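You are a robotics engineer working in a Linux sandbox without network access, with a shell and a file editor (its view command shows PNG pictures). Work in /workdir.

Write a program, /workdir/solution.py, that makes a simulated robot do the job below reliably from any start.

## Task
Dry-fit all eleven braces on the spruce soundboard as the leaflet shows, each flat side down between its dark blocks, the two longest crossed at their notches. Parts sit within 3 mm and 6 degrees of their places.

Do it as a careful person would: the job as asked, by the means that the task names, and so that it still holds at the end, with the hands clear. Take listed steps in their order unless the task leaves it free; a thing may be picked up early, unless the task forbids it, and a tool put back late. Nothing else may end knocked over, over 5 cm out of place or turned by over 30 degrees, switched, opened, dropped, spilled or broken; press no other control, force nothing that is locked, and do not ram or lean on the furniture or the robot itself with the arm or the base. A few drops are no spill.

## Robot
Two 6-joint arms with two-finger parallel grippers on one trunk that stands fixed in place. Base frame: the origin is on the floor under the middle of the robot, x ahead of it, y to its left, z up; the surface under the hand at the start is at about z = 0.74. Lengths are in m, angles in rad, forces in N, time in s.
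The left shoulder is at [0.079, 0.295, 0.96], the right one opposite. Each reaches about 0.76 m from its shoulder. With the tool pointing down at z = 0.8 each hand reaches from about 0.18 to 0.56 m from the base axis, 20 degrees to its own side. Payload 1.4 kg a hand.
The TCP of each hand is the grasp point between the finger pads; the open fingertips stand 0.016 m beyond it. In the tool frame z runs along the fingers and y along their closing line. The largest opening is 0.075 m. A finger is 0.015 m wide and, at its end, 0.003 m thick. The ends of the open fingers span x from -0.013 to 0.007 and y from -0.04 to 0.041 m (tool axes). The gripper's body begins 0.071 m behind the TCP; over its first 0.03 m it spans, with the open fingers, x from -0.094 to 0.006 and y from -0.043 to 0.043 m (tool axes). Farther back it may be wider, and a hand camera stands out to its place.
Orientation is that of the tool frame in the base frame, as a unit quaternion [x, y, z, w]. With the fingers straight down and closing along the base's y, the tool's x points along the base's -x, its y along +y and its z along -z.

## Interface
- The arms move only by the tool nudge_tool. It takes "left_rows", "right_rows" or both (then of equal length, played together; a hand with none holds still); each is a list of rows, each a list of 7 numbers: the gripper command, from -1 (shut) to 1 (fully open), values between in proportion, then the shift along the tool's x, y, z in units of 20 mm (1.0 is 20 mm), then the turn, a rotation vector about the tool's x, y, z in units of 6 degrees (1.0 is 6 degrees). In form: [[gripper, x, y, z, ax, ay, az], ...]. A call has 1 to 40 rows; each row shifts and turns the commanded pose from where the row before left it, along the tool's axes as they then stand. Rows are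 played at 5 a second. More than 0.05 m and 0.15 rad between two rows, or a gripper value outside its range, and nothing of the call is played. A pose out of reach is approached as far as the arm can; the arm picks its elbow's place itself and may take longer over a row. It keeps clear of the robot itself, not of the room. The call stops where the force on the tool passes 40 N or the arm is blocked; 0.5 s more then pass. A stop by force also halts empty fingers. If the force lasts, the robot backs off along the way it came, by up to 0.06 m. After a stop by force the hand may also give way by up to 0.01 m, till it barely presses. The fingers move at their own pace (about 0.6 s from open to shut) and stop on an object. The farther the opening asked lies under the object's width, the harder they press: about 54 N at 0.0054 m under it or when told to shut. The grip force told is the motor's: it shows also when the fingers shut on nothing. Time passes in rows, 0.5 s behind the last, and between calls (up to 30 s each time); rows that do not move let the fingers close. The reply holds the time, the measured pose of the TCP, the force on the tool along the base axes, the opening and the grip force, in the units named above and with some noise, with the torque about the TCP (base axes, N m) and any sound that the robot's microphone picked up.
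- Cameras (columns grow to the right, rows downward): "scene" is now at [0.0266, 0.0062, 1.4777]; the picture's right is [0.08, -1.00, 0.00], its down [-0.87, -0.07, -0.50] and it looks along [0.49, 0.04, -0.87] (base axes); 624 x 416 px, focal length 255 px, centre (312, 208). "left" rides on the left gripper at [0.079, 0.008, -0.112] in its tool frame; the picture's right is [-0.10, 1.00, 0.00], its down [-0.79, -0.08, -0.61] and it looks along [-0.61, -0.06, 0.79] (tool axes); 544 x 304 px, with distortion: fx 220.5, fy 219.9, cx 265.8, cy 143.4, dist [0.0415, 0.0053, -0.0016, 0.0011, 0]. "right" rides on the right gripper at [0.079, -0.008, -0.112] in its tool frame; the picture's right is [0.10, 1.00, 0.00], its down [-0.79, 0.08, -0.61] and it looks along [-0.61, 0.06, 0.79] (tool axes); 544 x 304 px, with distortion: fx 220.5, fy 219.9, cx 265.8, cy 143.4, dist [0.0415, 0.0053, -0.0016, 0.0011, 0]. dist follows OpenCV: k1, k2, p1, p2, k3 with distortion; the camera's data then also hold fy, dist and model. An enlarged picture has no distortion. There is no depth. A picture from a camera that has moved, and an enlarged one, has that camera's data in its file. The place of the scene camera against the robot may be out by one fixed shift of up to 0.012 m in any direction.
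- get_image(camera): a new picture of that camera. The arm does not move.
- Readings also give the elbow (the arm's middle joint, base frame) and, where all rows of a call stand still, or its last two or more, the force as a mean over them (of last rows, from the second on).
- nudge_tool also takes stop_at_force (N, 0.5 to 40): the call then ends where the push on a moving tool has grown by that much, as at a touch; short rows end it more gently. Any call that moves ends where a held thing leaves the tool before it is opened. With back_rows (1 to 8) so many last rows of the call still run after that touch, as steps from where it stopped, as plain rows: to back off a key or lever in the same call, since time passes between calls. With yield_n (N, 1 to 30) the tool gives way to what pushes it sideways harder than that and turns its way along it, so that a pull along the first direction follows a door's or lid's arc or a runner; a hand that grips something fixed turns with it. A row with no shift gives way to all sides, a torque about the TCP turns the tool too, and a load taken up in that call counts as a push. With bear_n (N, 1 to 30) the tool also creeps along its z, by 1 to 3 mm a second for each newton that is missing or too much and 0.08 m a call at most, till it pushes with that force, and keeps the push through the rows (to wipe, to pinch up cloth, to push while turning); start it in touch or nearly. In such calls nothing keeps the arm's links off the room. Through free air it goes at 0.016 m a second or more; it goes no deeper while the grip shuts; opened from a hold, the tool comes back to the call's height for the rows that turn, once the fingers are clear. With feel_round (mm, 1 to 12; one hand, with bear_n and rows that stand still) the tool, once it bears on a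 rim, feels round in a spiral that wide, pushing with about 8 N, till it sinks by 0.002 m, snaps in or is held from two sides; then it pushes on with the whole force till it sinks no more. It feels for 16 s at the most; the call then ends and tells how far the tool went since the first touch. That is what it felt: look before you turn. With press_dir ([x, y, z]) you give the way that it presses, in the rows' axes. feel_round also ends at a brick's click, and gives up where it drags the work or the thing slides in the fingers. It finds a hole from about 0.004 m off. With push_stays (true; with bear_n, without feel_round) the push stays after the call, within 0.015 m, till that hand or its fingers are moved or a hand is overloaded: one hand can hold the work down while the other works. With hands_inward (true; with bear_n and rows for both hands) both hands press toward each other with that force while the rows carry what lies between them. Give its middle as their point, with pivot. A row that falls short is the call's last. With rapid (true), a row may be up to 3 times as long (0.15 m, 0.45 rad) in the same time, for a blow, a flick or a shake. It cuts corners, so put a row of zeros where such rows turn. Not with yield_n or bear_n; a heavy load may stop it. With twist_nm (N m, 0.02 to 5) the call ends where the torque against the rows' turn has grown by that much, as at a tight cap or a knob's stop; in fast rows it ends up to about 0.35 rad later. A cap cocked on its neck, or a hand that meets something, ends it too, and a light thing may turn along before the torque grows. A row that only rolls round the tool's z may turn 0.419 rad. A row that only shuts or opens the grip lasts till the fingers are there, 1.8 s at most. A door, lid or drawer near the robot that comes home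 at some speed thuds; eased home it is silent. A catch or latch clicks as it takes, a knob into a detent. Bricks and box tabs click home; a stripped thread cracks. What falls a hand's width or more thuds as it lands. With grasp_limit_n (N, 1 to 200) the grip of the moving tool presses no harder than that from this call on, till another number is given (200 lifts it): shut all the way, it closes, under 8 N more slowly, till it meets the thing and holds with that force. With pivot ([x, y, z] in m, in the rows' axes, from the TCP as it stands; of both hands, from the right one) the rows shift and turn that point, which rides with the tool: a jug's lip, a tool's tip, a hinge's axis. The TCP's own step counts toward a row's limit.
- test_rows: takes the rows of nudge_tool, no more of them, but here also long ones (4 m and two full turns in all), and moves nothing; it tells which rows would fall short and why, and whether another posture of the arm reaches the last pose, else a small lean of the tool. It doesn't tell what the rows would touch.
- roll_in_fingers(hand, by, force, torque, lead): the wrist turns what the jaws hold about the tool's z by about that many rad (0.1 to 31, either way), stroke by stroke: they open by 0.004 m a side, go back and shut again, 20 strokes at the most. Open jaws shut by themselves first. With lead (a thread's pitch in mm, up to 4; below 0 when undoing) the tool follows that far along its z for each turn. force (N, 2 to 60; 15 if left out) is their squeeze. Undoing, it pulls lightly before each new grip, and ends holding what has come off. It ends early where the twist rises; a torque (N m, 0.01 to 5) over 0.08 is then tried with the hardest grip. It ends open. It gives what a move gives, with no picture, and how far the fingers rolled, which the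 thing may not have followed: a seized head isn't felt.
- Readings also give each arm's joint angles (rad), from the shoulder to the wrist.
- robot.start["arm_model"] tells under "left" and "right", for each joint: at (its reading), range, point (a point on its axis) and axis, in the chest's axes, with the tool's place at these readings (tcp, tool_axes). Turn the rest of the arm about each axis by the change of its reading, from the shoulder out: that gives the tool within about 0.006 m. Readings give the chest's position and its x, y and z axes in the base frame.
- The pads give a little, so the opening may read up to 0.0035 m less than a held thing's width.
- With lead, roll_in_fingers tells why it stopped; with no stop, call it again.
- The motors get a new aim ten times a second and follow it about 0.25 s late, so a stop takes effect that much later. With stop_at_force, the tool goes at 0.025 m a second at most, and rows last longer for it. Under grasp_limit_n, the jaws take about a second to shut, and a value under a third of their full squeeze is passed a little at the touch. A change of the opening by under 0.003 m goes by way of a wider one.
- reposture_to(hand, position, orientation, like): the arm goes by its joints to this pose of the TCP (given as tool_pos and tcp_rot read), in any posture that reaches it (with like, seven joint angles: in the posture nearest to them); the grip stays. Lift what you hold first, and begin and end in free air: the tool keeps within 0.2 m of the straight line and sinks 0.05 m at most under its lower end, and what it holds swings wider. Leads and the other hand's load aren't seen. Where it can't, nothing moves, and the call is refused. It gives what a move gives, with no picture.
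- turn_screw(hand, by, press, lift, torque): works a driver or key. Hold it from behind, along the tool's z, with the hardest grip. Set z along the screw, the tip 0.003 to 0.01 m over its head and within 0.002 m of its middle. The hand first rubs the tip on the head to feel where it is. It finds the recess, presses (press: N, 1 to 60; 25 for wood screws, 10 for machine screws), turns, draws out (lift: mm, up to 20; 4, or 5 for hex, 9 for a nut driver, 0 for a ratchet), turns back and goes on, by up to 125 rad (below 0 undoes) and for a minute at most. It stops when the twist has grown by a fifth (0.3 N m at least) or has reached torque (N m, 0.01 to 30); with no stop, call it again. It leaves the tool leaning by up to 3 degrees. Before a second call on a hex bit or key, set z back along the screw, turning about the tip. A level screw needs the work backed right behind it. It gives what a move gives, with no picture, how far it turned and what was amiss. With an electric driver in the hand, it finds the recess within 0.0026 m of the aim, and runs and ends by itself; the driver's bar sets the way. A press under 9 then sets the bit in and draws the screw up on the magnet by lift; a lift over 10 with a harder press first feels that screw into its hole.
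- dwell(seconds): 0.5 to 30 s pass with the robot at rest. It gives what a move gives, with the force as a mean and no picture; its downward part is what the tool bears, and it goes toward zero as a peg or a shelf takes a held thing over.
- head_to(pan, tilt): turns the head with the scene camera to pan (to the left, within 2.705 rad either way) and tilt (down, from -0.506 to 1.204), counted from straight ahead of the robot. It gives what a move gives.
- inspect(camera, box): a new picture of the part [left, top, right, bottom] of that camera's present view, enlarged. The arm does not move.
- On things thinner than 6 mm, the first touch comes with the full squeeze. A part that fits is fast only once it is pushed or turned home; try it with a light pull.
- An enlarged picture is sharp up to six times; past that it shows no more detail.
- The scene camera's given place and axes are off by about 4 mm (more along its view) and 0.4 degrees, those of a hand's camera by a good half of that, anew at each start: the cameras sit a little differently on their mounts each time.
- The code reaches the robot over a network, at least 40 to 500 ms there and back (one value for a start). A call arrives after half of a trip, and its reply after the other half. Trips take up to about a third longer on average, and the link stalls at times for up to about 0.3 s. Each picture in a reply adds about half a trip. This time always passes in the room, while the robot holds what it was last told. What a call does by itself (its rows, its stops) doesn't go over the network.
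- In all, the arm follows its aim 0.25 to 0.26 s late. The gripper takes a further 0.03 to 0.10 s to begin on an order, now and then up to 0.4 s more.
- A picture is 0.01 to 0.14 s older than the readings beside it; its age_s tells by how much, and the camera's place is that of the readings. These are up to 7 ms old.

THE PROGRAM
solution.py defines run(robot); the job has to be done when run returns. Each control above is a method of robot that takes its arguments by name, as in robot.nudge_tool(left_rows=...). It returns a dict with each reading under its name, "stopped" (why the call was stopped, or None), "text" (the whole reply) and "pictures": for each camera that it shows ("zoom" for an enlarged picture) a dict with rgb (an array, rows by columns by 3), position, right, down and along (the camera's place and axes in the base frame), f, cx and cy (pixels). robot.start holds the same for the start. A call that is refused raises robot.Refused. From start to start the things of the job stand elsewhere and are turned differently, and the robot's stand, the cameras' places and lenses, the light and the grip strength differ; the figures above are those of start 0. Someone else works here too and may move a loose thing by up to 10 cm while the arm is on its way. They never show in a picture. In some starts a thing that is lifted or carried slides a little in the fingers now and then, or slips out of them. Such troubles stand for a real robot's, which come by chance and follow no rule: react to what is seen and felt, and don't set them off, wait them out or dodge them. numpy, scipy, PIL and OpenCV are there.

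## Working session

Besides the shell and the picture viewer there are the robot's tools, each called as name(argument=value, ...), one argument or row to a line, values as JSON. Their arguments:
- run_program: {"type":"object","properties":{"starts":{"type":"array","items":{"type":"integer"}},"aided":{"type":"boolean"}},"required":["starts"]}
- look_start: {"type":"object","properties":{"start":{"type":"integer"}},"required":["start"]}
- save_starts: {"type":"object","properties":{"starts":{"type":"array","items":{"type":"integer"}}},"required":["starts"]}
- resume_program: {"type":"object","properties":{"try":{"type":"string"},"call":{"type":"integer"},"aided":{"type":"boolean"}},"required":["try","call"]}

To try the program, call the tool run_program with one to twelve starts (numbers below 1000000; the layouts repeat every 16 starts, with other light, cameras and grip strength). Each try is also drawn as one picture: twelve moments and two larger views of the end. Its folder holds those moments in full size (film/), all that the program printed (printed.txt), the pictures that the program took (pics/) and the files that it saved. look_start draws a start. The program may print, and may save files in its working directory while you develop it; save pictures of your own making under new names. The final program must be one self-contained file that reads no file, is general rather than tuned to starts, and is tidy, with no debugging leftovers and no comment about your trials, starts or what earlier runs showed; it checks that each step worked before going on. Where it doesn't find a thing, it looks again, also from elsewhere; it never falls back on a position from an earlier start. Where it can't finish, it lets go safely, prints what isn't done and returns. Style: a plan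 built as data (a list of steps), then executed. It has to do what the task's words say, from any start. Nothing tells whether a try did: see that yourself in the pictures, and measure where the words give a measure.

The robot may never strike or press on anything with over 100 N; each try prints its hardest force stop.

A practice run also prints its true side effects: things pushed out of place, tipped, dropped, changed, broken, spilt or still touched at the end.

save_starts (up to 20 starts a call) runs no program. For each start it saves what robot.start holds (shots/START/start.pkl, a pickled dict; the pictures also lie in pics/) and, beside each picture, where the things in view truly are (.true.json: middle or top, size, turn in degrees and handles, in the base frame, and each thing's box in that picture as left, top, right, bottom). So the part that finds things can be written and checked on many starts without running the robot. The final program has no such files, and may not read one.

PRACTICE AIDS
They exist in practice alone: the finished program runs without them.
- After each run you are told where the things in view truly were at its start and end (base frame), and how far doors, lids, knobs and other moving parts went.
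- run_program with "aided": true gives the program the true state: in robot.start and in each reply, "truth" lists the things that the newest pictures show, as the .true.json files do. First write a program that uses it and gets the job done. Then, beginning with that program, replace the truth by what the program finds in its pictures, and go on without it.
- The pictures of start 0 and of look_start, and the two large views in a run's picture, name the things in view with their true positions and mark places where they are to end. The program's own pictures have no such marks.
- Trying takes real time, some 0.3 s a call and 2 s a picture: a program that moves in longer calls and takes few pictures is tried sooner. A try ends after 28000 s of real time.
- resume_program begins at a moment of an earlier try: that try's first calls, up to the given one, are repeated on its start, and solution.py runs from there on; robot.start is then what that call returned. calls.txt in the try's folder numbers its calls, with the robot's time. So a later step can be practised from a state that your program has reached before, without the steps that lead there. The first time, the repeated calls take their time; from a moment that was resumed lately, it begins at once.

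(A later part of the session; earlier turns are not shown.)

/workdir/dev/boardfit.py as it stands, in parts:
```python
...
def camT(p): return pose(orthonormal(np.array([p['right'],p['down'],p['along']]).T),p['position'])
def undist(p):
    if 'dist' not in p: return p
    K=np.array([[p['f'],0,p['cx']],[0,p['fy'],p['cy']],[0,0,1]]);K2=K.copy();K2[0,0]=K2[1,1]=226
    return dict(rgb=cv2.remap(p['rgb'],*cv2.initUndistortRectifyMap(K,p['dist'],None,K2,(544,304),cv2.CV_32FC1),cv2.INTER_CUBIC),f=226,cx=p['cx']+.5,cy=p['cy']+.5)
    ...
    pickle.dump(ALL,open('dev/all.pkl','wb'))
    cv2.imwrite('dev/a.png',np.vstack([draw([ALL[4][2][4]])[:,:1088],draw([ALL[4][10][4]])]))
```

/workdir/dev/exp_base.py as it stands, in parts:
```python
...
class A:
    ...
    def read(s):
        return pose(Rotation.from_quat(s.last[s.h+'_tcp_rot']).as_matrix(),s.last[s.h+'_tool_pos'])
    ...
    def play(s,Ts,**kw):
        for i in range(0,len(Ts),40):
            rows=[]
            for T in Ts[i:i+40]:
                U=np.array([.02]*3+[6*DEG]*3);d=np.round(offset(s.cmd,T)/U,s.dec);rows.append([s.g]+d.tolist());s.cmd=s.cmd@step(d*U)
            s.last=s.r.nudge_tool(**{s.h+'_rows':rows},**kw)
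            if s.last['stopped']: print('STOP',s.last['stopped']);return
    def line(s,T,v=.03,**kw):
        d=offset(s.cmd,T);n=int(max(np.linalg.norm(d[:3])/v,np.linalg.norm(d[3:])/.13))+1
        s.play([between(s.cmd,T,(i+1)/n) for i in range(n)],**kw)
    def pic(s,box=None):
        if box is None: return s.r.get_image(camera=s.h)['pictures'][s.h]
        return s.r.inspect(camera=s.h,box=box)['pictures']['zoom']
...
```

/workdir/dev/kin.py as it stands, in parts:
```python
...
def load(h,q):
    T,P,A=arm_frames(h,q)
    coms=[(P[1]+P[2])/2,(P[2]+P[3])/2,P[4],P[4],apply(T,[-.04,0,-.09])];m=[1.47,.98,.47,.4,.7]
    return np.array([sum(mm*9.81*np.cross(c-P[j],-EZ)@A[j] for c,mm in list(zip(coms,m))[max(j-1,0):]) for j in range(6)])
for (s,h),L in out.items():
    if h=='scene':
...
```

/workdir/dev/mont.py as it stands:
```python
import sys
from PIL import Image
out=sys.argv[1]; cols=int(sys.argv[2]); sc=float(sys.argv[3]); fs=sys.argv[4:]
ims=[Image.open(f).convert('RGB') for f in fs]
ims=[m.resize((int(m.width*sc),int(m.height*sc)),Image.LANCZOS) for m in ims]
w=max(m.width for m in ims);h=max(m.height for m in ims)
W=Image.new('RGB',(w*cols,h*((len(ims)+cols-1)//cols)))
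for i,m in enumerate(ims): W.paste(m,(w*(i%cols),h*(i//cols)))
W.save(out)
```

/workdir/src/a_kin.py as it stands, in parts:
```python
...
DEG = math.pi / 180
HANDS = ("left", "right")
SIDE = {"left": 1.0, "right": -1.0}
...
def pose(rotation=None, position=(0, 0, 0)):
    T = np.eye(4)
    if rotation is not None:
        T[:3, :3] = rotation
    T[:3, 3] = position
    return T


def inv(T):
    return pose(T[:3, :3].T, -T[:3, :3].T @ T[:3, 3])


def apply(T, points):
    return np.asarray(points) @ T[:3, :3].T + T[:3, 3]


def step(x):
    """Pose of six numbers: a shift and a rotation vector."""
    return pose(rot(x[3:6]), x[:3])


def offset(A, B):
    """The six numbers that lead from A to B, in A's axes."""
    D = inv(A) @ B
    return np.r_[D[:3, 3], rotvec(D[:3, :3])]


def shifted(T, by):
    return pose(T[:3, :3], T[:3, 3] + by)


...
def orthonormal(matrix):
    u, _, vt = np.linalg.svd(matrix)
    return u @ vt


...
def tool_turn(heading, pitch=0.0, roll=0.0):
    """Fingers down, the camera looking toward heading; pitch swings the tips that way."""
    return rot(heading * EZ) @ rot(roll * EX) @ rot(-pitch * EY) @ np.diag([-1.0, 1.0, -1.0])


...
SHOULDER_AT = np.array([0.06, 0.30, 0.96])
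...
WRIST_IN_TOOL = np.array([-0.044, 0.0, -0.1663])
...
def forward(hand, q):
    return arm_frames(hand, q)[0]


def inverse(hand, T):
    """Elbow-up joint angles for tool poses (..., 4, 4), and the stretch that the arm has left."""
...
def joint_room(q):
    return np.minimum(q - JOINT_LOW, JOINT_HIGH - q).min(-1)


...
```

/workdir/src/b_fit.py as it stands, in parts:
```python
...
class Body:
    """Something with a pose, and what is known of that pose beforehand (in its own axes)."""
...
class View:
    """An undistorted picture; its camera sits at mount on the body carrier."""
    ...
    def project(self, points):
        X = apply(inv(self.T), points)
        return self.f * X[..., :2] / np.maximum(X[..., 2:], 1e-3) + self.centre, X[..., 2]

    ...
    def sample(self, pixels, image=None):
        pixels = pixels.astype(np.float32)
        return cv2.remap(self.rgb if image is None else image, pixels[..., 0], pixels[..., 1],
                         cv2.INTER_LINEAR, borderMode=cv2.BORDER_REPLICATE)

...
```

```bash
cd /workdir && cat > dev/plot.py <<'E'
import cv2,numpy as np
def plot(series,w=400,h=300,title='',lines=True,lim=None):
    im=np.full((h,w,3),255,'u1');X=np.concatenate([s[0] for s in series]);Y=np.concatenate([s[1] for s in series])
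    x0,x1,y0,y1=lim or (X.min(),X.max(),Y.min(),Y.max())
    f=lambda x,y:(int(10+(w-20)*(x-x0)/(x1-x0+1e-12)),int(h-10-(h-35)*(y-y0)/(y1-y0+1e-12)))
    cv2.line(im,f(x0,0),f(x1,0),(200,200,200));cv2.line(im,f(0,y0),f(0,y1),(200,200,200))
    for s,c in zip(series,[(200,0,0),(0,0,220),(0,150,0),(0,140,200),(160,0,160),(0,0,0)]*9):
        p=[f(x,y) for x,y in zip(*s)]
        for a,b in zip(p,p[1:]):
            if lines: cv2.line(im,a,b,c,1,cv2.LINE_AA)
            cv2.circle(im,b,2 if lines else 1,c,-1)
    cv2.putText(im,'%s x[%.1f %.1f] y[%.1f %.1f]'%(title,x0,x1,y0,y1),(5,14),0,.45,(0,0,0));return im
def grid(ims,c,name='dev/a.png'):
    h=max(i.shape[0] for i in ims);w=max(i.shape[1] for i in ims);G=np.zeros((h*((len(ims)+c-1)//c),w*c,3),'u1')
    for k,i in enumerate(ims): G[k//c*h:k//c*h+i.shape[0],k%c*w:k%c*w+i.shape[1]]=i
    cv2.imwrite(name,G)
E
python3 - <<'E'
import pickle
exec(open('src/a_kin.py').read());exec(open('dev/plot.py').read())
out=pickle.load(open('dev/pnp.pkl','rb'));ims=[]
for h in HANDS:
    L=out[104,h]
    Ts=[pose(Rotation.from_quat(l[1][h+'_tcp_rot']).as_matrix(),l[1][h+'_tool_pos']) for l in L]
    M0=inv(Ts[0])@L[0][2];M=M0@step(np.mean([offset(M0,inv(T)@l[2]) for T,l in zip(Ts,L)],0))
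    Q=np.array([inverse(h,l[2]@inv(M))[0] for l in L])*1e3;Qc=np.array([inverse(h,l[0])[0] for l in L])*1e3;Qt=np.array([inverse(h,l[3]@inv(M))[0] for l in L])*1e3
    for j in range(6): ims.append(plot([(Qc[:,j]-Qc[0,j],Q[:,j]-Qc[0,j]),(Qc[:,j]-Qc[0,j],Qt[:,j]-Qc[0,j]-(Qt-Q)[:,j].mean())],title=h+str(j+1)))
grid(ims,4)
E
```

```text
(no output)
```

View /workdir/dev/a.png

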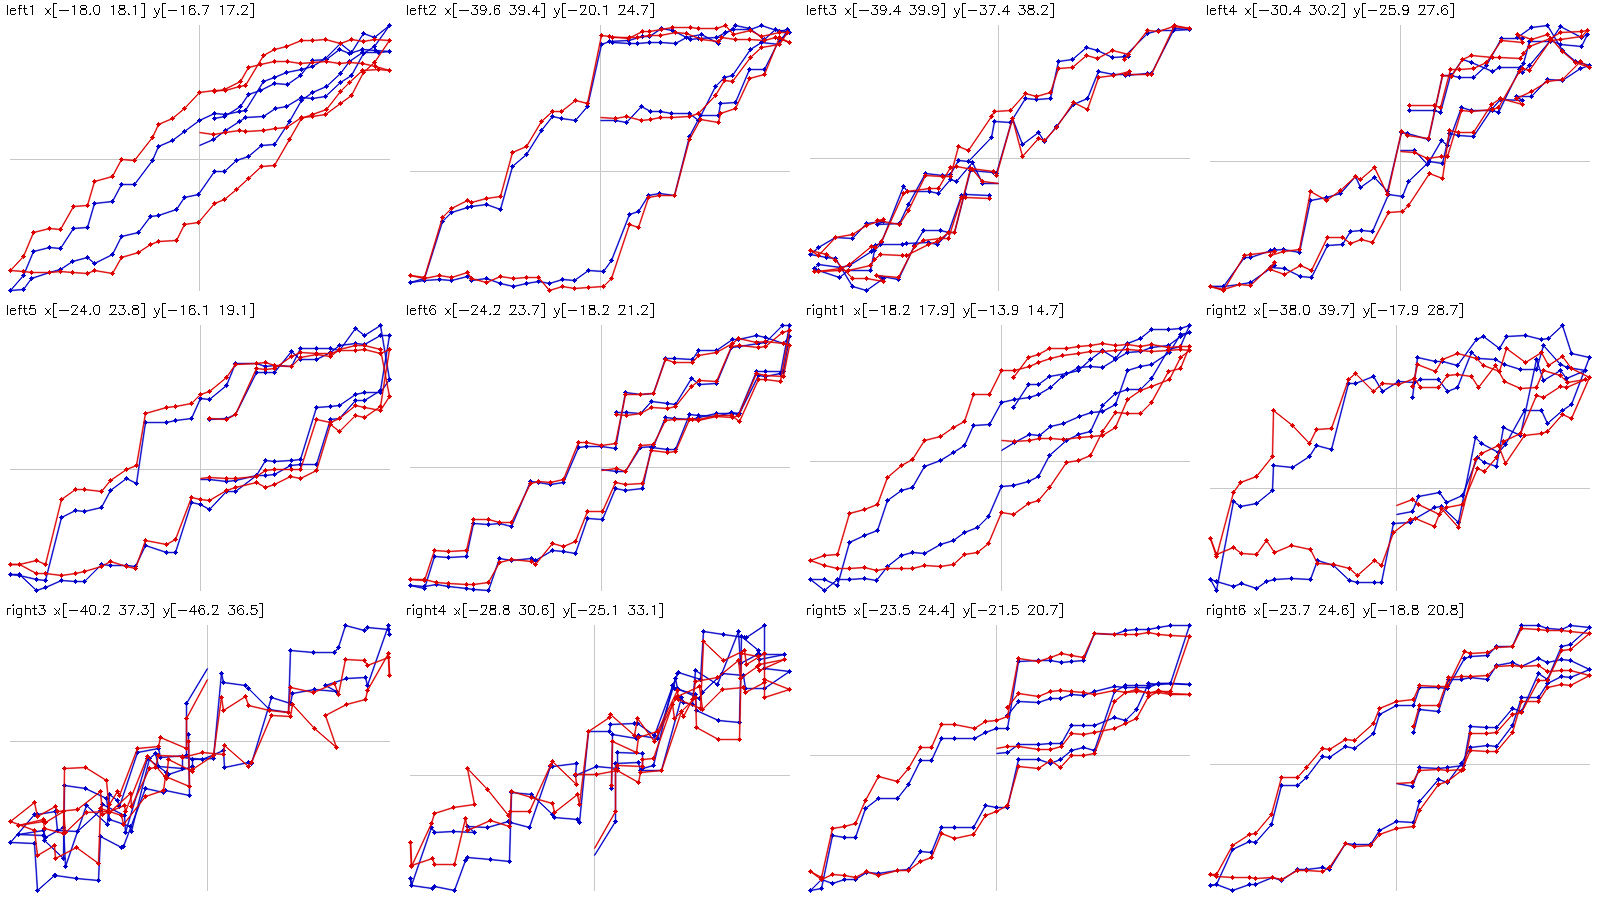

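```bash
cd /workdir && cat > dev/kin2.py <<'E'
src=open('dev/kin.py').read();exec(src[:src.index('for (s,h),L')])
for (s,h),L in out.items():
    if h=='scene' or s>100: continue
    B=np.array({0:[.405,.05,.76],4:[.455,0,.76],12:[.505,-.05,.76]}[s])
    L=[l for l in L if l[5]>200 and l[6]>.9]
    Ts=[pose(Rotation.from_quat(l[1][h+'_tcp_rot']).as_matrix(),l[1][h+'_tool_pos']) for l in L]
    M0=inv(Ts[0])@L[0][2];M=M0@step(np.mean([offset(M0,inv(T)@l[2]) for T,l in zip(Ts,L)],0))
    Q=np.array([inverse(h,l[2]@inv(M))[0] for l in L]);Qc=np.array([inverse(h,l[0])[0] for l in L]);tau=np.array([load(h,q) for q in Q])
    S=pose(None,SHOULDER_AT*[1,SIDE[h],1]);print(s,h,L[5][1]['chest axes'],L[5][1]['chest position'],tau.mean(0)*10,tau.std(0)*10)
    def res(x,use):
        x=x*use
        return np.array([offset(pose(l[3][:3,:3],B+(l[3][:3,3]-B)*(1+x[36]))@inv(M),S@step(x[:6])@inv(S)@forward(h,q+x[6:12]+x[12:18]*t+x[18:24]*np.tanh((qc-q)/.004)+x[30:36]*np.tanh(t/.03))@step(x[24:30])) for q,qc,t,l in zip(Q,Qc,tau,L)])
    for name,offs in(('all',[]),('notilt',[3,4]),('neither',[3,4,36])):
        use=np.ones(37);use[offs+[5]]=0
        pr=np.repeat([.02,.05,.02,.01,.003,.01,.02],6)[:37]
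        x=least_squares(lambda x:np.r_[(res(x,use)/([3e-4]*3+[1.2e-3]*3)).ravel(),x/pr],np.zeros(37),max_nfev=5).x
        print('  ',name,np.round(res(x,use).std(0)*1e4),x[:12]*1e3,x[13:17]*1e3,x[24:30]*1e3,x[36:]*1e3)
E
python3 dev/kin2.py | tr -s ' '
```

```text
0 left [[1.0, 0.0, 0.0], [0.0, 1.0, 0.0], [0.0, 0.0, 1.0]] [-0.0, 0.0002, 0.9599] [ 0. 91.5 48.4 0.9 0.3 0. ] [ 0. 25.3 3. 2.7 1.2 0. ]
 all [ 5. 4. 4. 18. 11. 16.] [ -1. 0.5 -0.3 2.3 -20.6 -0. -4.2 9.2 7.8 -5.1 14.1 56.5] [ 0.7 -1.1 4.2 15.7] [-3.8 -0.9 1.8 -0.9 -0.9 -0.2] [ 0.2]
 notilt [ 8. 6. 10. 32. 41. 25.] [ -0.3 0.5 -0.6 -0. 0. -0. -5.9 -18.4 11.7 -7.9 24.8 57.3] [ 1.8 -1. 4.2 3.6] [-3.5 -0.8 0.5 -1.9 1.2 -0.2] [ 2.4]
 neither [ 8. 6. 10. 32. 41. 25.] [ -0.1 0.2 -1.4 -0. 0. 0. -5.8 -21.6 9.5 -5.1 24.7 57.2] [ 1.9 -0.7 4.3 5.8] [-3.7 -0.8 1. -1.9 1.1 -0.2] [ 0.]
0 right [[1.0, 0.0, 0.0], [0.0, 1.0, 0.0], [0.0, 0.0, 1.0]] [-0.0, 0.0002, 0.9599] [ 0. 98. 50.1 1.4 -0.2 0. ] [ 0. 14.6 3.2 3.3 1.3 0. ]
 all [ 3. 3. 2. 12. 9. 8.] [ 5.2 1.1 -4.6 -1.9 -16.7 -0. 1.3 0.5 1.6 18.4 11.8 72.6] [ 0.8 -0.1 5.1 10.4] [ 3. 2.3 -4.2 -2.2 -6. -0.4] [-3.6]
 notilt [ 5. 5. 9. 21. 21. 22.] [ 5.2 1.8 -6.3 -0. 0. 0. 1.5 -20.4 8.3 23.6 1.1 73.5] [ 1.4 -1.8 8.8 -6.9] [ 3. 2.3 -4.5 -1.5 -6.2 -0.4] [-3.4]
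 neither [ 4. 5. 9. 21. 21. 22.] [ 4.9 1.2 -4.8 -0. 0. 0. 1.7 -16.1 9.4 20.2 1.2 73.3] [ 1.2 -1.9 8.3 -6.8] [ 3.4 2.2 -4.9 -1.4 -6. -0.4] [ 0.]
4 left [[1.0, 0.0, 0.0], [0.0, 1.0, 0.0], [0.0, 0.0, 1.0]] [0.0002, 0.0, 0.9599] [ 0. 99.5 50.1 1.9 0.3 -0. ] [ 0. 13.4 2.3 2.5 0.9 0. ]
 all [ 2. 3. 3. 12. 11. 8.] [ -1.1 2.2 -1.9 2.7 -7.7 -0. 6.2 -1.2 -6.2 4.7 -20.4 35.1] [ 0.6 0.7 4.4 4.7] [-1.3 -0.4 3.8 2.2 -5.8 -0.1] [-4.3]
 notilt [ 3. 3. 5. 13. 14. 12.] [ -0.9 2.1 -2.1 0. -0. 0. 5.8 -9.2 -6.1 5.1 -14.7 34.7] [ 0.8 0.8 3.9 1.9] [-1.2 -0.5 3.6 2.4 -5.4 -0.1] [-3.8]
 neither [ 3. 3. 5. 13. 14. 12.] [ -1.6 2.7 -0.2 0. 0. -0. 6. -2.9 -5.7 2. -14.7 34.5] [ 0.5 0.5 4. 1.9] [-0.8 -0.5 3.4 2.5 -5.4 -0.1] [ 0.]
4 right [[1.0, 0.0, 0.0], [0.0, 1.0, 0.0], [0.0, 0.0, 1.0]] [0.0002, 0.0, 0.9599] [ 0. 106.9 52.2 3. -0.3 0. ] [ 0. 13.8 3. 2.7 0.9 0. ]
 all [ 4. 4. 2. 10. 10. 12.] [ -8.2 0.7 -4.1 1.8 -16.8 -0. 5.1 0. -3.2 -26.2 -31.5 -47.1] [ 1. -0.3 4.6 8.2] [-0.1 1.9 0.8 -3. -5.2 0.1] [-3.8]
 notilt [ 5. 5. 5. 19. 20. 23.] [ -7.8 1.7 -3.4 0. -0. 0. 4.6 -15.8 -17.5 -28.1 -38.2 -44.8] [ 0.9 3.6 4.2 3.8] [ 0. 1.9 0.6 -2.5 -6.1 0.1] [-3.3]
 neither [ 5. 6. 6. 19. 19. 23.] [ -8.4 1.1 -0.7 -0. 0. 0. 4.7 -9.6 -15.9 -32.2 -38.2 -44.9] [ 0.6 3.2 4.1 5. ] [ 0.5 1.9 1. -2.6 -6.1 0.1] [ 0.]
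12 left [[1.0, 0.0, 0.0], [0.0, 1.0, 0.0], [0.0, 0.0, 1.0]] [-0.0001, -0.0001, 0.96] [ 0. 116.5 53.2 3. -0.1 0. ] [ 0. 10.3 3.1 3.2 1.2 0. ]
 all [ 4. 4. 3. 12. 11. 13.] [ 9.4 -1.5 -4.8 1.6 -10.5 -0. 2.3 -12.4 5.5 39.7 -8.5 -42.3] [ 1.2 -0.5 6.3 12.1] [-0. 0.7 -6.4 -1.3 -5.9 0.1] [-2.5]
 notilt [ 5. 4. 6. 18. 13. 21.] [ 9.3 -1.7 -5.3 0. 0. 0. 2. -24.7 12.7 40.3 -1.8 -43.1] [ 1.5 -1.9 4.6 6.3] [ 0.1 0.5 -7. -1.2 -5.2 0.1] [-1.3]
 neither [ 5. 4. 6. 18. 13. 21.] [ 9. -1.4 -4. 0. 0. 0. 2. -21.2 11.9 38.1 -1.8 -43.1] [ 1.4 -1.7 4.3 6.7] [ 0.3 0.6 -6.9 -1.2 -5.3 0.1] [ 0.]
12 right [[1.0, 0.0, 0.0], [0.0, 1.0, 0.0], [0.0, 0.0, 1.0]] [-0.0001, -0.0001, 0.96] [ 0. 105.9 52.9 4.2 0.4 0. ] [ 0. 14.2 3.7 3.2 1. 0. ]
 all [ 3. 3. 3. 11. 9. 9.] [ -0.5 2.7 -4.8 2.1 -14.3 -0. 6.5 -1.8 0.9 3.6 -18.3 19.9] [ 0.8 -0.4 5. 10.6] [ 3.4 -0.6 -2.6 -0.9 -2.1 -0. ] [-2.9]
 notilt [ 4. 4. 6. 21. 21. 17.] [ -0.1 3.5 -5.4 0. -0. 0. 5.7 -20.5 -2.8 4.7 -22. 22.2] [ 1.1 0.8 4.9 3.9] [ 3.4 -0.6 -2.9 -0.8 -2.5 -0.1] [-2.4]
 neither [ 4. 4. 6. 22. 20. 17.] [ -0.7 3.1 -3.3 0. 0. -0. 5.7 -14.3 -3.2 0.9 -22.1 22.2] [ 0.8 0.8 4.5 3.8] [ 3.7 -0.6 -2.9 -0.8 -2.4 -0.1] [ 0.]
```

```bash
cd /workdir && cat > dev/fing.py <<'E'
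__name__='x'
exec(open('dev/boardfit.py').read());exec(open('dev/plot.py').read())
Z,GG=pickle.load(open('runs/007_start4/z.pkl','rb'))
k=5000
def unwarp(v,y):
    X,Zz=np.meshgrid(np.arange(-.10,.02,1/k),np.arange(-.10,.03,1/k))
    return v.sample(v.project(np.stack([X,0*X+y,Zz],-1))[0])
def deco(im,g=.55):
    im=np.ascontiguousarray((255*(im/255)**g).astype('u1')[...,::-1])
    for a in range(-10,3):
        x=int((a*.01+.1)*k);c=(0,0,255) if a==0 else (200,120,0);cv2.line(im,(x,0),(x,999),c);cv2.line(im,(0,x),(999,x),c)
    return im
ims=[];acc={-1:[],1:[]};raw=[]
for s in range(16):
    d=pickle.load(open(f'shots/{s}/start.pkl','rb'));h='left';p=d['pictures'][h]
    T=pose(Rotation.from_quat(d[h+'_tcp_rot']).as_matrix(),d[h+'_tool_pos'])
    v=View(undist(p),Body(inv(T)@camT(p)));raw.append(v.rgb)
    for e in acc: acc[e].append(unwarp(v,e*.0375))
for e in acc: ims.append(deco(np.median(acc[e],0)))
r,p,p6,ph=GG[0];T=pose(Rotation.from_quat(r['left_tcp_rot']).as_matrix(),r['left_tool_pos']);q=inverse('left',T)[0]
S=pose(None,SHOULDER_AT);T=S@step(np.array([-1.1,2.2,-1.9,2.7,-7.7,0])*1e-3)@inv(S)@forward('left',q+np.array([6.2,4,-3,5,-17,35.1])*1e-3)
v=View(p,Body(inv(T)@camT(p)@step(np.array([-7.5,3,5.5,-3.4,-5.9,2.9])*1e-3)));print(v.T[:3,3])
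ims.append(deco(unwarp(v,.0375)));ims.append(deco(unwarp(v,-.0375)))
X,Zz=np.meshgrid(np.arange(-.15,.15,1/2000),np.arange(-.3,.025,1/2000));im=np.ascontiguousarray(v.sample(v.project(np.stack([X,0*X,Zz],-1))[0])[...,::-1].astype('u1'))
for a in range(7): cv2.line(im,(a*100,0),(a*100,999),(200,120,0));cv2.line(im,(0,a*100),(999,a*100),(200,120,0))
ims.append(im)
v=View(undist(GG[1][3]),Body(inv(pose(Rotation.from_quat(GG[1][0]['left_tcp_rot']).as_matrix(),GG[1][0]['left_tool_pos']))@camT(GG[1][3])))
Y,Zz=np.meshgrid(np.arange(-.10,.02,1/k)+.04,np.arange(-.10,.03,1/k));ims.append(deco(v.sample(v.project(np.stack([0*Y+.005,Y,Zz],-1))[0])))
grid(ims,3)
E
python3 dev/fing.py
```

```text
[ 0.29 -0.42 -0.19]
```

View /workdir/dev/a.png

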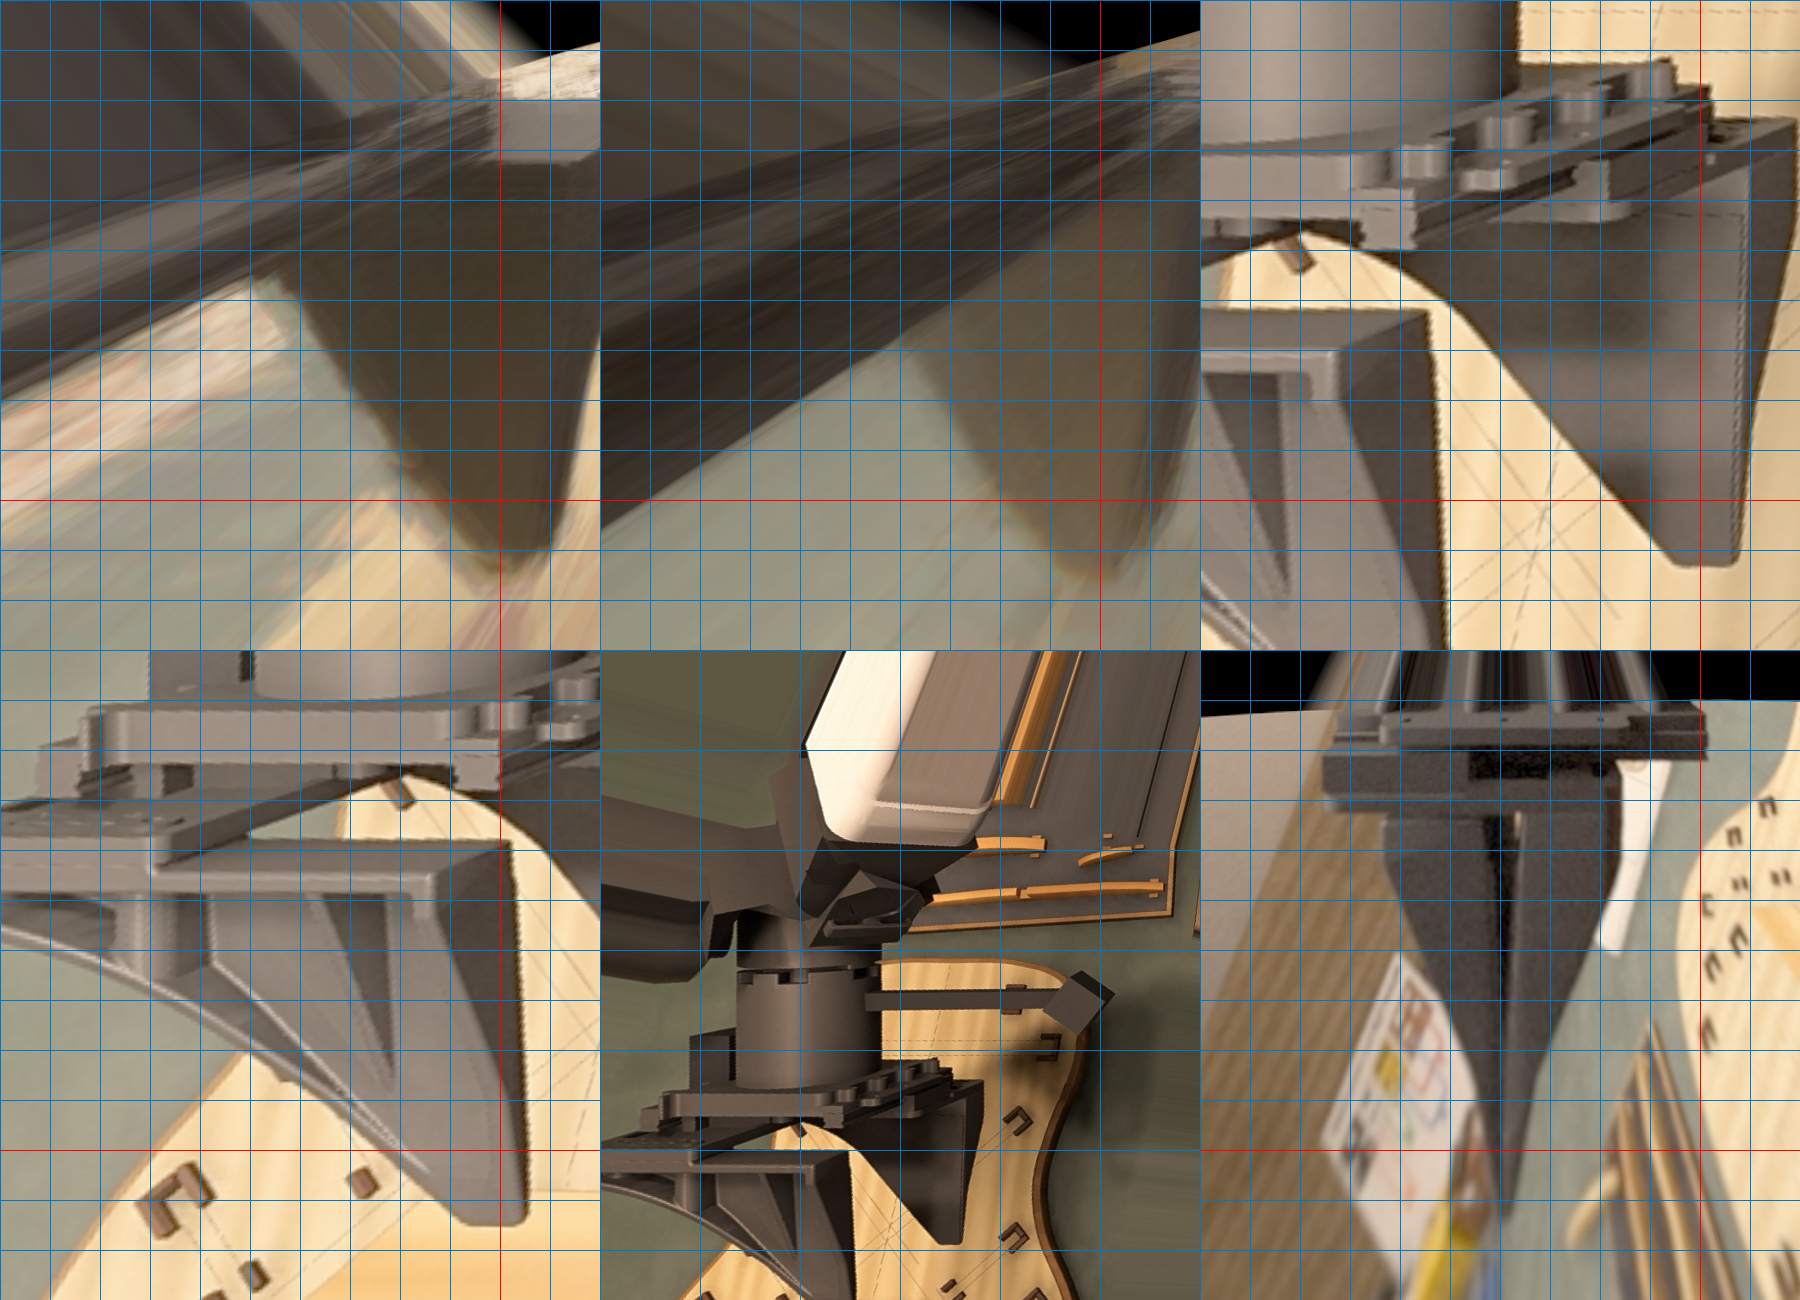

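```bash
cd /workdir && cat > dev/exp4.py <<'E'
def camT(p): return pose(orthonormal(np.array([p['right'],p['down'],p['along']]).T),p['position'])
def mosaic(robot,wide,P,f):
    X=apply(inv(camT(wide)),P);c=np.array([wide['cx'],wide['cy']]);size=np.array(wide['rgb'].shape[1::-1]);z=f/wide['f']
    px=np.clip(wide['f']*X[:,:2]/X[:,2:]+c,0,size)*z
    lo,hi=px.min(0),px.max(0);stride=size-8;n=np.maximum(np.ceil((hi-lo-8)/stride),1).astype(int)
    span=np.minimum(n*stride+8,np.floor(size*z)).astype(int);o=np.round(np.clip((lo+hi-span)/2,0,np.floor(size*z)-span))
    rgb=np.zeros((span[1],span[0],3),'u1');C=c*z-o
    for x in np.round(np.linspace(0,span[0]-size[0],n[0])):
        for y in np.round(np.linspace(0,span[1]-size[1],n[1])):
            a=o+[x,y];p=robot.inspect(camera='scene',box=(np.r_[a,a+size]/z).tolist())['pictures']['zoom'];k=f/p['f']
            M=np.array([[k,0,C[0]-.5-k*(p['cx']-.5)],[0,k,C[1]-.5-k*(p['cy']-.5)]]);LOG.append(M)
            cv2.warpAffine(p['rgb'],M,tuple(span.tolist()),rgb,cv2.INTER_LINEAR,cv2.BORDER_TRANSPARENT)
    return dict(wide,rgb=rgb,f=f,cx=C[0],cy=C[1])
LOG=[]
def run(robot):
    rng=np.random.default_rng(1)
    arms={h:A(robot,h) for h in HANDS}
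    park=lambda h:pose(tool_turn(SIDE[h]*1.4),[.1,SIDE[h]*.56,.97])
    def jm(a,T):
        q0=inverse(a.h,a.cmd)[0];q=inverse(a.h,T)[0];m=int(np.abs(q-q0).sum()/.1)+2
        Ts=[forward(a.h,q0+(q-q0)*(i+1)/m) for i in range(m)]
        if min(t[2,3] for t in Ts)<.815: return False
        a.play(Ts);return True
    for h in HANDS: jm(arms[h],park(h))
    robot.head_to(pan=0,tilt=1.0)
    r=robot.get_image(camera='scene');c=r['pictures']['scene']
    out=dict(wide=c,truth=r['truth']+robot.start['truth'],mosaic=mosaic(robot,c,[[x,y,.75] for x in(.21,.88) for y in(-.73,.73)],1200.),log=LOG,side=[])
    if round(c['f']) in (270,271,248,249,302):
      for h in HANDS:
        a=arms[h]
        for t in robot.start['truth']:
            if 'board' in t['name'] or 'leaf' in t['name']: continue
            P=np.array(t['centre']);L=t['size'][0];best=None
            for i in range(1500):
                hd=t['yaw']*DEG+rng.choice([-1,1])*1.57+rng.uniform(-.3,.3);d=rng.uniform(.08,.22)+L*.2
                T=pose(tool_turn(hd,.72),[P[0]-d*np.cos(hd),P[1]-d*np.sin(hd),.83]);q,st=inverse(h,T)
                if st>.01 and joint_room(q)>.05 and .22<T[0,3]<.56 and apply(T,WRIST_IN_TOOL)[0]>.2 and abs(T[1,3])<.55 and (best is None or d>best[0]): best=d,T
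            if best is None or not jm(a,shifted(best[1],[0,0,.02])): continue
            a.line(best[1]);f=a.pic([0,0,544,304]);X=apply(inv(camT(f)),P);u,v=220.5*X[:2]/X[2]+[265.8,143.4];z=min(5,544/(220*(L/X[2]+.18)))
            u=np.clip(u,272/z,544-272/z);v=np.clip(v,152/z,304-152/z)
            out['side'].append((t,f,a.pic([float(x) for x in(u-272/z,v-152/z,u+272/z,v+152/z)])));a.line(shifted(best[1],[0,0,.03]))
        jm(a,park(h))
    pickle.dump(out,open('sv.pkl','wb'))
    robot.head_to(pan=0,tilt=-.4)
E
cat src/a_kin.py dev/exp_base.py dev/exp4.py > solution.py
```

```text
(no output)
```

run_program(
  starts=[0,1,2,3,4,5,6,7],
  aided=true,
)

```text
start 0: the program ran to its end; ended at 22 s after 15 calls; force stops 0; side effects: none; picture: runs/008_start0/film.png
truly, at the start (base frame, m): long cross brace middle [0.404, 0.364, 0.758], turned -5.0 degrees; thick shoulder bar middle [0.46, 0.407, 0.758], turned -5.0 degrees; short finger brace middle [0.294, 0.422, 0.756], turned -5.0 degrees; short tone bar middle [0.357, 0.528, 0.752], turned 84.0 degrees; long finger brace middle [0.403, 0.461, 0.756], turned -5.0 degrees; long finger brace middle [0.301, 0.47, 0.756], turned -5.0 degrees; short cross brace middle [0.387, -0.232, 0.758], turned -163.0 degrees; long tone bar middle [0.425, -0.423, 0.747], turned 152.0 degrees; short finger brace middle [0.295, -0.287, 0.756], turned 0.0 degrees; medium tone bar middle [0.59, -0.282, 0.753], turned 120.0 degrees; flat neck graft middle [0.312, -0.335, 0.754], turned 0.0 degrees; spruce soundboard middle [0.405, 0.05, 0.752], turned -90.0 degrees; grey brace board middle [0.408, 0.412, 0.747], turned -95.0 degrees; black brace board middle [0.4, -0.287, 0.747], turned -90.0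 degrees; bracing leaflet middle [0.697, 0.024, 0.873], turned -91.0 degrees
truly, at the end (base frame, m): long cross brace middle [0.404, 0.364, 0.758], turned -5.0 degrees; thick shoulder bar middle [0.46, 0.407, 0.758], turned -5.0 degrees; short finger brace middle [0.294, 0.422, 0.756], turned -5.0 degrees; short tone bar middle [0.357, 0.528, 0.752], turned 84.0 degrees; long finger brace middle [0.403, 0.461, 0.756], turned -5.0 degrees; long finger brace middle [0.301, 0.47, 0.756], turned -5.0 degrees; short cross brace middle [0.387, -0.232, 0.758], turned -163.0 degrees; long tone bar middle [0.425, -0.423, 0.747], turned 152.0 degrees; medium tone bar middle [0.59, -0.282, 0.753], turned 120.0 degrees; grey brace board middle [0.408, 0.412, 0.747], turned -95.0 degrees

start 1: the program ran to its end; ended at 21 s after 15 calls; force stops 0; side effects: none; picture: runs/008_start1/film.png
truly, at the start (base frame, m): long cross brace middle [0.456, 0.33, 0.758], turned 4.0 degrees; thick shoulder bar middle [0.504, 0.382, 0.758], turned 4.0 degrees; short finger brace middle [0.338, 0.369, 0.756], turned 4.0 degrees; short tone bar middle [0.479, 0.482, 0.752], turned 151.0 degrees; long finger brace middle [0.439, 0.425, 0.756], turned 4.0 degrees; long finger brace middle [0.333, 0.437, 0.756], turned 72.0 degrees; short cross brace middle [0.439, -0.219, 0.758], turned 0.0 degrees; long tone bar middle [0.435, -0.429, 0.747], turned -29.0 degrees; short finger brace middle [0.394, -0.274, 0.756], turned 76.0 degrees; medium tone bar middle [0.495, -0.317, 0.757], turned -24.0 degrees; flat neck graft middle [0.317, -0.351, 0.753], turned 84.0 degrees; spruce soundboard middle [0.455, 0.05, 0.752], turned -90.0 degrees; grey brace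 board middle [0.452, 0.378, 0.747], turned -86.0 degrees; black brace board middle [0.439, -0.267, 0.747], turned -90.0 degrees
truly, at the end (base frame, m): long cross brace middle [0.456, 0.33, 0.758], turned 4.0 degrees; thick shoulder bar middle [0.504, 0.382, 0.758], turned 4.0 degrees; short finger brace middle [0.338, 0.369, 0.756], turned 4.0 degrees; short tone bar middle [0.479, 0.482, 0.752], turned 151.0 degrees; long finger brace middle [0.439, 0.425, 0.756], turned 4.0 degrees; long finger brace middle [0.333, 0.437, 0.756], turned 72.0 degrees; short cross brace middle [0.439, -0.219, 0.758], turned 0.0 degrees; long tone bar middle [0.435, -0.429, 0.747], turned -29.0 degrees; short finger brace middle [0.394, -0.274, 0.756], turned 76.0 degrees; medium tone bar middle [0.495, -0.317, 0.757], turned -24.0 degrees; flat neck graft middle [0.317, -0.351, 0.753], turned 84.0 degrees

start 2: the program ran to its end; ended at 241 s after 120 calls; force stops 0; side effects: none; picture: runs/008_start2/film.png
truly, at the start (base frame, m): long cross brace middle [0.454, 0.246, 0.758], turned -5.0 degrees; thick shoulder bar middle [0.396, 0.384, 0.748], turned -7.0 degrees; short finger brace middle [0.344, 0.304, 0.756], turned -5.0 degrees; short tone bar middle [0.58, 0.332, 0.756], turned -8.0 degrees; long finger brace middle [0.453, 0.343, 0.756], turned -5.0 degrees; long finger brace middle [0.352, 0.352, 0.756], turned -5.0 degrees; short cross brace middle [0.499, -0.331, 0.758], turned -1.0 degrees; long tone bar middle [0.386, -0.534, 0.747], turned -132.0 degrees; short finger brace middle [0.393, -0.377, 0.756], turned -1.0 degrees; medium tone bar middle [0.568, -0.504, 0.747], turned 7.0 degrees; flat neck graft middle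 [0.518, -0.408, 0.754], turned 164.0 degrees; spruce soundboard middle [0.455, -0.05, 0.752], turned -90.0 degrees; grey brace board middle [0.459, 0.294, 0.747], turned -95.0 degrees; black brace board middle [0.498, -0.379, 0.747], turned -91.0 degrees
truly, at the end (base frame, m): long cross brace middle [0.454, 0.246, 0.758], turned -5.0 degrees; thick shoulder bar middle [0.396, 0.384, 0.748], turned -7.0 degrees; short finger brace middle [0.344, 0.304, 0.756], turned -5.0 degrees; short tone bar middle [0.58, 0.332, 0.756], turned -8.0 degrees; long finger brace middle [0.453, 0.343, 0.756], turned -5.0 degrees; long finger brace middle [0.352, 0.352, 0.756], turned -5.0 degrees; short cross brace middle [0.499, -0.331, 0.758], turned -1.0 degrees; long tone bar middle [0.386, -0.534, 0.747], turned -132.0 degrees; medium tone bar middle [0.568, -0.504, 0.747], turned 7.0 degrees; flat neck graft middle [0.518, -0.408, 0.754], turned 164.0 degrees

start 3: the program ran to its end; ended at 13 s after 15 calls; force stops 0; side effects: none; picture: runs/008_start3/film.png
truly, at the start (base frame, m): long cross brace middle [0.546, 0.32, 0.758], turned 1.0 degrees; thick shoulder bar middle [0.664, 0.508, 0.748], turned -168.0 degrees; short finger brace middle [0.453, 0.358, 0.756], turned -118.0 degrees; short tone bar middle [0.406, 0.569, 0.746], turned -135.0 degrees; long finger brace middle [0.534, 0.416, 0.756], turned 1.0 degrees; long finger brace middle [0.432, 0.414, 0.756], turned 1.0 degrees; short cross brace middle [0.55, -0.239, 0.758], turned 0.0 degrees; long tone bar middle [0.55, -0.192, 0.747], turned 0.0 degrees; short finger brace middle [0.445, -0.287, 0.756], turned 0.0 degrees; medium tone bar middle [0.601, -0.432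, 0.747], turned 42.0 degrees; flat neck graft middle [0.45, -0.428, 0.744], turned 80.0 degrees; grey brace board middle [0.545, 0.368, 0.747], turned -89.0 degrees; black brace board middle [0.55, -0.287, 0.747], turned -90.0 degrees
truly, at the end (base frame, m): long cross brace middle [0.546, 0.32, 0.758], turned 1.0 degrees; thick shoulder bar middle [0.664, 0.508, 0.748], turned -168.0 degrees; short finger brace middle [0.453, 0.358, 0.756], turned -118.0 degrees; short tone bar middle [0.406, 0.569, 0.746], turned -135.0 degrees; long finger brace middle [0.534, 0.416, 0.756], turned 1.0 degrees; long finger brace middle [0.432, 0.414, 0.756], turned 1.0 degrees; short cross brace middle [0.55, -0.239, 0.758], turned 0.0 degrees; long tone bar middle [0.55, -0.192, 0.747], turned 0.0 degrees; medium tone bar middle [0.601, -0.432, 0.747], turned 42.0 degrees; flat neck graft middle [0.45, -0.428, 0.744], turned 80.0 degrees

start 4: the program ran to its end; ended at 18 s after 15 calls; force stops 0; side effects: none; picture: runs/008_start4/film.png
truly, at the start (base frame, m): long cross brace middle [0.44, 0.281, 0.758], turned -4.0 degrees; thick shoulder bar middle [0.495, 0.325, 0.758], turned -4.0 degrees; short finger brace middle [0.342, 0.321, 0.756], turned 163.0 degrees; short tone bar middle [0.281, 0.428, 0.746], turned 68.0 degrees; long finger brace middle [0.437, 0.378, 0.756], turned -4.0 degrees; long finger brace middle [0.34, 0.399, 0.756], turned 97.0 degrees; short cross brace middle [0.45, -0.289, 0.758], turned 0.0 degrees; long tone bar middle [0.512, -0.337, 0.757], turned 0.0 degrees; short finger brace middle [0.383, -0.327, 0.756], turned -150.0 degrees; medium tone bar middle [0.585, -0.432, 0.755], turned -73.0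 degrees; flat neck graft middle [0.354, -0.446, 0.744], turned -177.0 degrees; spruce soundboard middle [0.455, 0.0, 0.752], turned -90.0 degrees; grey brace board middle [0.443, 0.329, 0.747], turned -94.0 degrees; black brace board middle [0.45, -0.337, 0.747], turned -90.0 degrees
truly, at the end (base frame, m): long cross brace middle [0.44, 0.281, 0.758], turned -4.0 degrees; thick shoulder bar middle [0.495, 0.325, 0.758], turned -4.0 degrees; short finger brace middle [0.342, 0.321, 0.756], turned 163.0 degrees; short tone bar middle [0.281, 0.428, 0.746], turned 68.0 degrees; long finger brace middle [0.437, 0.378, 0.756], turned -4.0 degrees; long finger brace middle [0.34, 0.399, 0.756], turned 97.0 degrees; short cross brace middle [0.45, -0.289, 0.758], turned 0.0 degrees; long tone bar middle [0.512, -0.337, 0.757], turned 0.0 degrees; short finger brace middle [0.383, -0.327, 0.756], turned -150.0 degrees; medium tone bar middle [0.585, -0.432, 0.755], turned -73.0 degrees; flat neck graft middle [0.354, -0.446, 0.744], turned -177.0 degrees

start 5: the program ran to its end; ended at 19 s after 15 calls; force stops 0; side effects: none; picture: runs/008_start5/film.png
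truly, at the start (base frame, m): long cross brace middle [0.5, 0.389, 0.758], turned 0.0 degrees; thick shoulder bar middle [0.39, 0.534, 0.748], turned -9.0 degrees; short finger brace middle [0.373, 0.437, 0.756], turned -178.0 degrees; short tone bar middle [0.766, 0.442, 0.746], turned -77.0 degrees; long finger brace middle [0.478, 0.472, 0.756], turned 22.0 degrees; long finger brace middle [0.388, 0.485, 0.756], turned 0.0 degrees; short cross brace middle [0.505, -0.198, 0.758], turned 2.0 degrees; long tone bar middle [0.694, -0.244, 0.755], turned -20.0 degrees; short finger brace middle [0.394, -0.228, 0.756], turned 175.0 degrees; medium tone bar middle [0.434, -0.366, 0.753], turned -66.0 degrees; flat neck graft middle [0.572, -0.334, 0.75], turned 171.0 degrees; grey brace board middle [0.5, 0.437, 0.747], turned -90.0 degrees; black brace board middle [0.507, -0.246, 0.747], turned -88.0 degrees
truly, at the end (base frame, m): long cross brace middle [0.5, 0.389, 0.758], turned 0.0 degrees; thick shoulder bar middle [0.39, 0.534, 0.748], turned -9.0 degrees; short finger brace middle [0.373, 0.437, 0.756], turned -178.0 degrees; short tone bar middle [0.766, 0.442, 0.746], turned -77.0 degrees; long finger brace middle [0.478, 0.472, 0.756], turned 22.0 degrees; long finger brace middle [0.388, 0.485, 0.756], turned 0.0 degrees; short cross brace middle [0.505, -0.198, 0.758], turned 2.0 degrees; long tone bar middle [0.694, -0.244, 0.755], turned -20.0 degrees

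start 6: the program ran to its end; ended at 20 s after 15 calls; force stops 0; side effects: none; picture: runs/008_start6/film.png
truly, at the start (base frame, m): long cross brace middle [0.452, 0.378, 0.758], turned 0.0 degrees; thick shoulder bar middle [0.487, 0.575, 0.748], turned 3.0 degrees; short finger brace middle [0.338, 0.426, 0.756], turned 0.0 degrees; short tone bar middle [0.55, 0.491, 0.756], turned 112.0 degrees; long finger brace middle [0.434, 0.455, 0.756], turned -175.0 degrees; long finger brace middle [0.341, 0.474, 0.756], turned 0.0 degrees; short cross brace middle [0.473, -0.177, 0.758], turned 4.0 degrees; long tone bar middle [0.538, -0.221, 0.757], turned 4.0 degrees; short finger brace middle [0.371, -0.232, 0.756], turned 4.0 degrees; medium tone bar middle [0.347, -0.327, 0.754], turned -131.0 degrees; flat neck graft middle [0.454, -0.349, 0.75], turned 96.0 degrees; black brace board middle [0.476, -0.225, 0.747], turned -86.0 degrees; spruce soundboard middle [0.455, 0.1, 0.752], turned -90.0 degrees; grey brace board middle [0.453, 0.426, 0.747], turned -90.0 degrees
truly, at the end (base frame, m): long cross brace middle [0.452, 0.378, 0.758], turned 0.0 degrees; thick shoulder bar middle [0.487, 0.575, 0.748], turned 3.0 degrees; short finger brace middle [0.338, 0.426, 0.756], turned 0.0 degrees; short tone bar middle [0.55, 0.491, 0.756], turned 112.0 degrees; long finger brace middle [0.434, 0.455, 0.756], turned -175.0 degrees; long finger brace middle [0.341, 0.474, 0.756], turned 0.0 degrees; short cross brace middle [0.473, -0.177, 0.758], turned 4.0 degrees; long tone bar middle [0.538, -0.221, 0.757], turned 4.0 degrees; short finger brace middle [0.371, -0.232, 0.756], turned 4.0 degrees; medium tone bar middle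 [0.347, -0.327, 0.754], turned -131.0 degrees; flat neck graft middle [0.454, -0.349, 0.75], turned 96.0 degrees; grey brace board middle [0.453, 0.426, 0.747], turned -90.0 degrees

start 7: the program ran to its end; ended at 19 s after 15 calls; force stops 0; side effects: none; picture: runs/008_start7/film.png
truly, at the start (base frame, m): long cross brace middle [0.5, 0.342, 0.758], turned 10.0 degrees; thick shoulder bar middle [0.543, 0.399, 0.758], turned 10.0 degrees; short finger brace middle [0.378, 0.37, 0.756], turned 10.0 degrees; short tone bar middle [0.647, 0.491, 0.746], turned -57.0 degrees; long finger brace middle [0.488, 0.415, 0.753], turned 22.0 degrees; long finger brace middle [0.373, 0.418, 0.756], turned 10.0 degrees; short cross brace middle [0.483, -0.225, 0.758], turned -3.0 degrees; long tone bar middle [0.542, -0.276, 0.757], turned -3.0 degrees; short finger brace middle [0.375, -0.268, 0.756], turned -3.0 degrees; medium tone bar middle [0.391, -0.419, 0.747], turned 137.0 degrees; flat neck graft middle [0.556, -0.444, 0.744], turned 63.0 degrees; grey brace board middle [0.492, 0.39, 0.747], turned -80.0 degrees; black brace board middle [0.48, -0.273, 0.747], turned -93.0 degrees
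truly, at the end (base frame, m): long cross brace middle [0.5, 0.342, 0.758], turned 10.0 degrees; thick shoulder bar middle [0.543, 0.399, 0.758], turned 10.0 degrees; short tone bar middle [0.647, 0.491, 0.746], turned -57.0 degrees; long finger brace middle [0.488, 0.415, 0.753], turned 22.0 degrees; long finger brace middle [0.373, 0.418, 0.756], turned 10.0 degrees; short cross brace middle [0.483, -0.225, 0.758], turned -3.0 degrees; medium tone bar middle [0.391, -0.419, 0.747], turned 137.0 degrees
```

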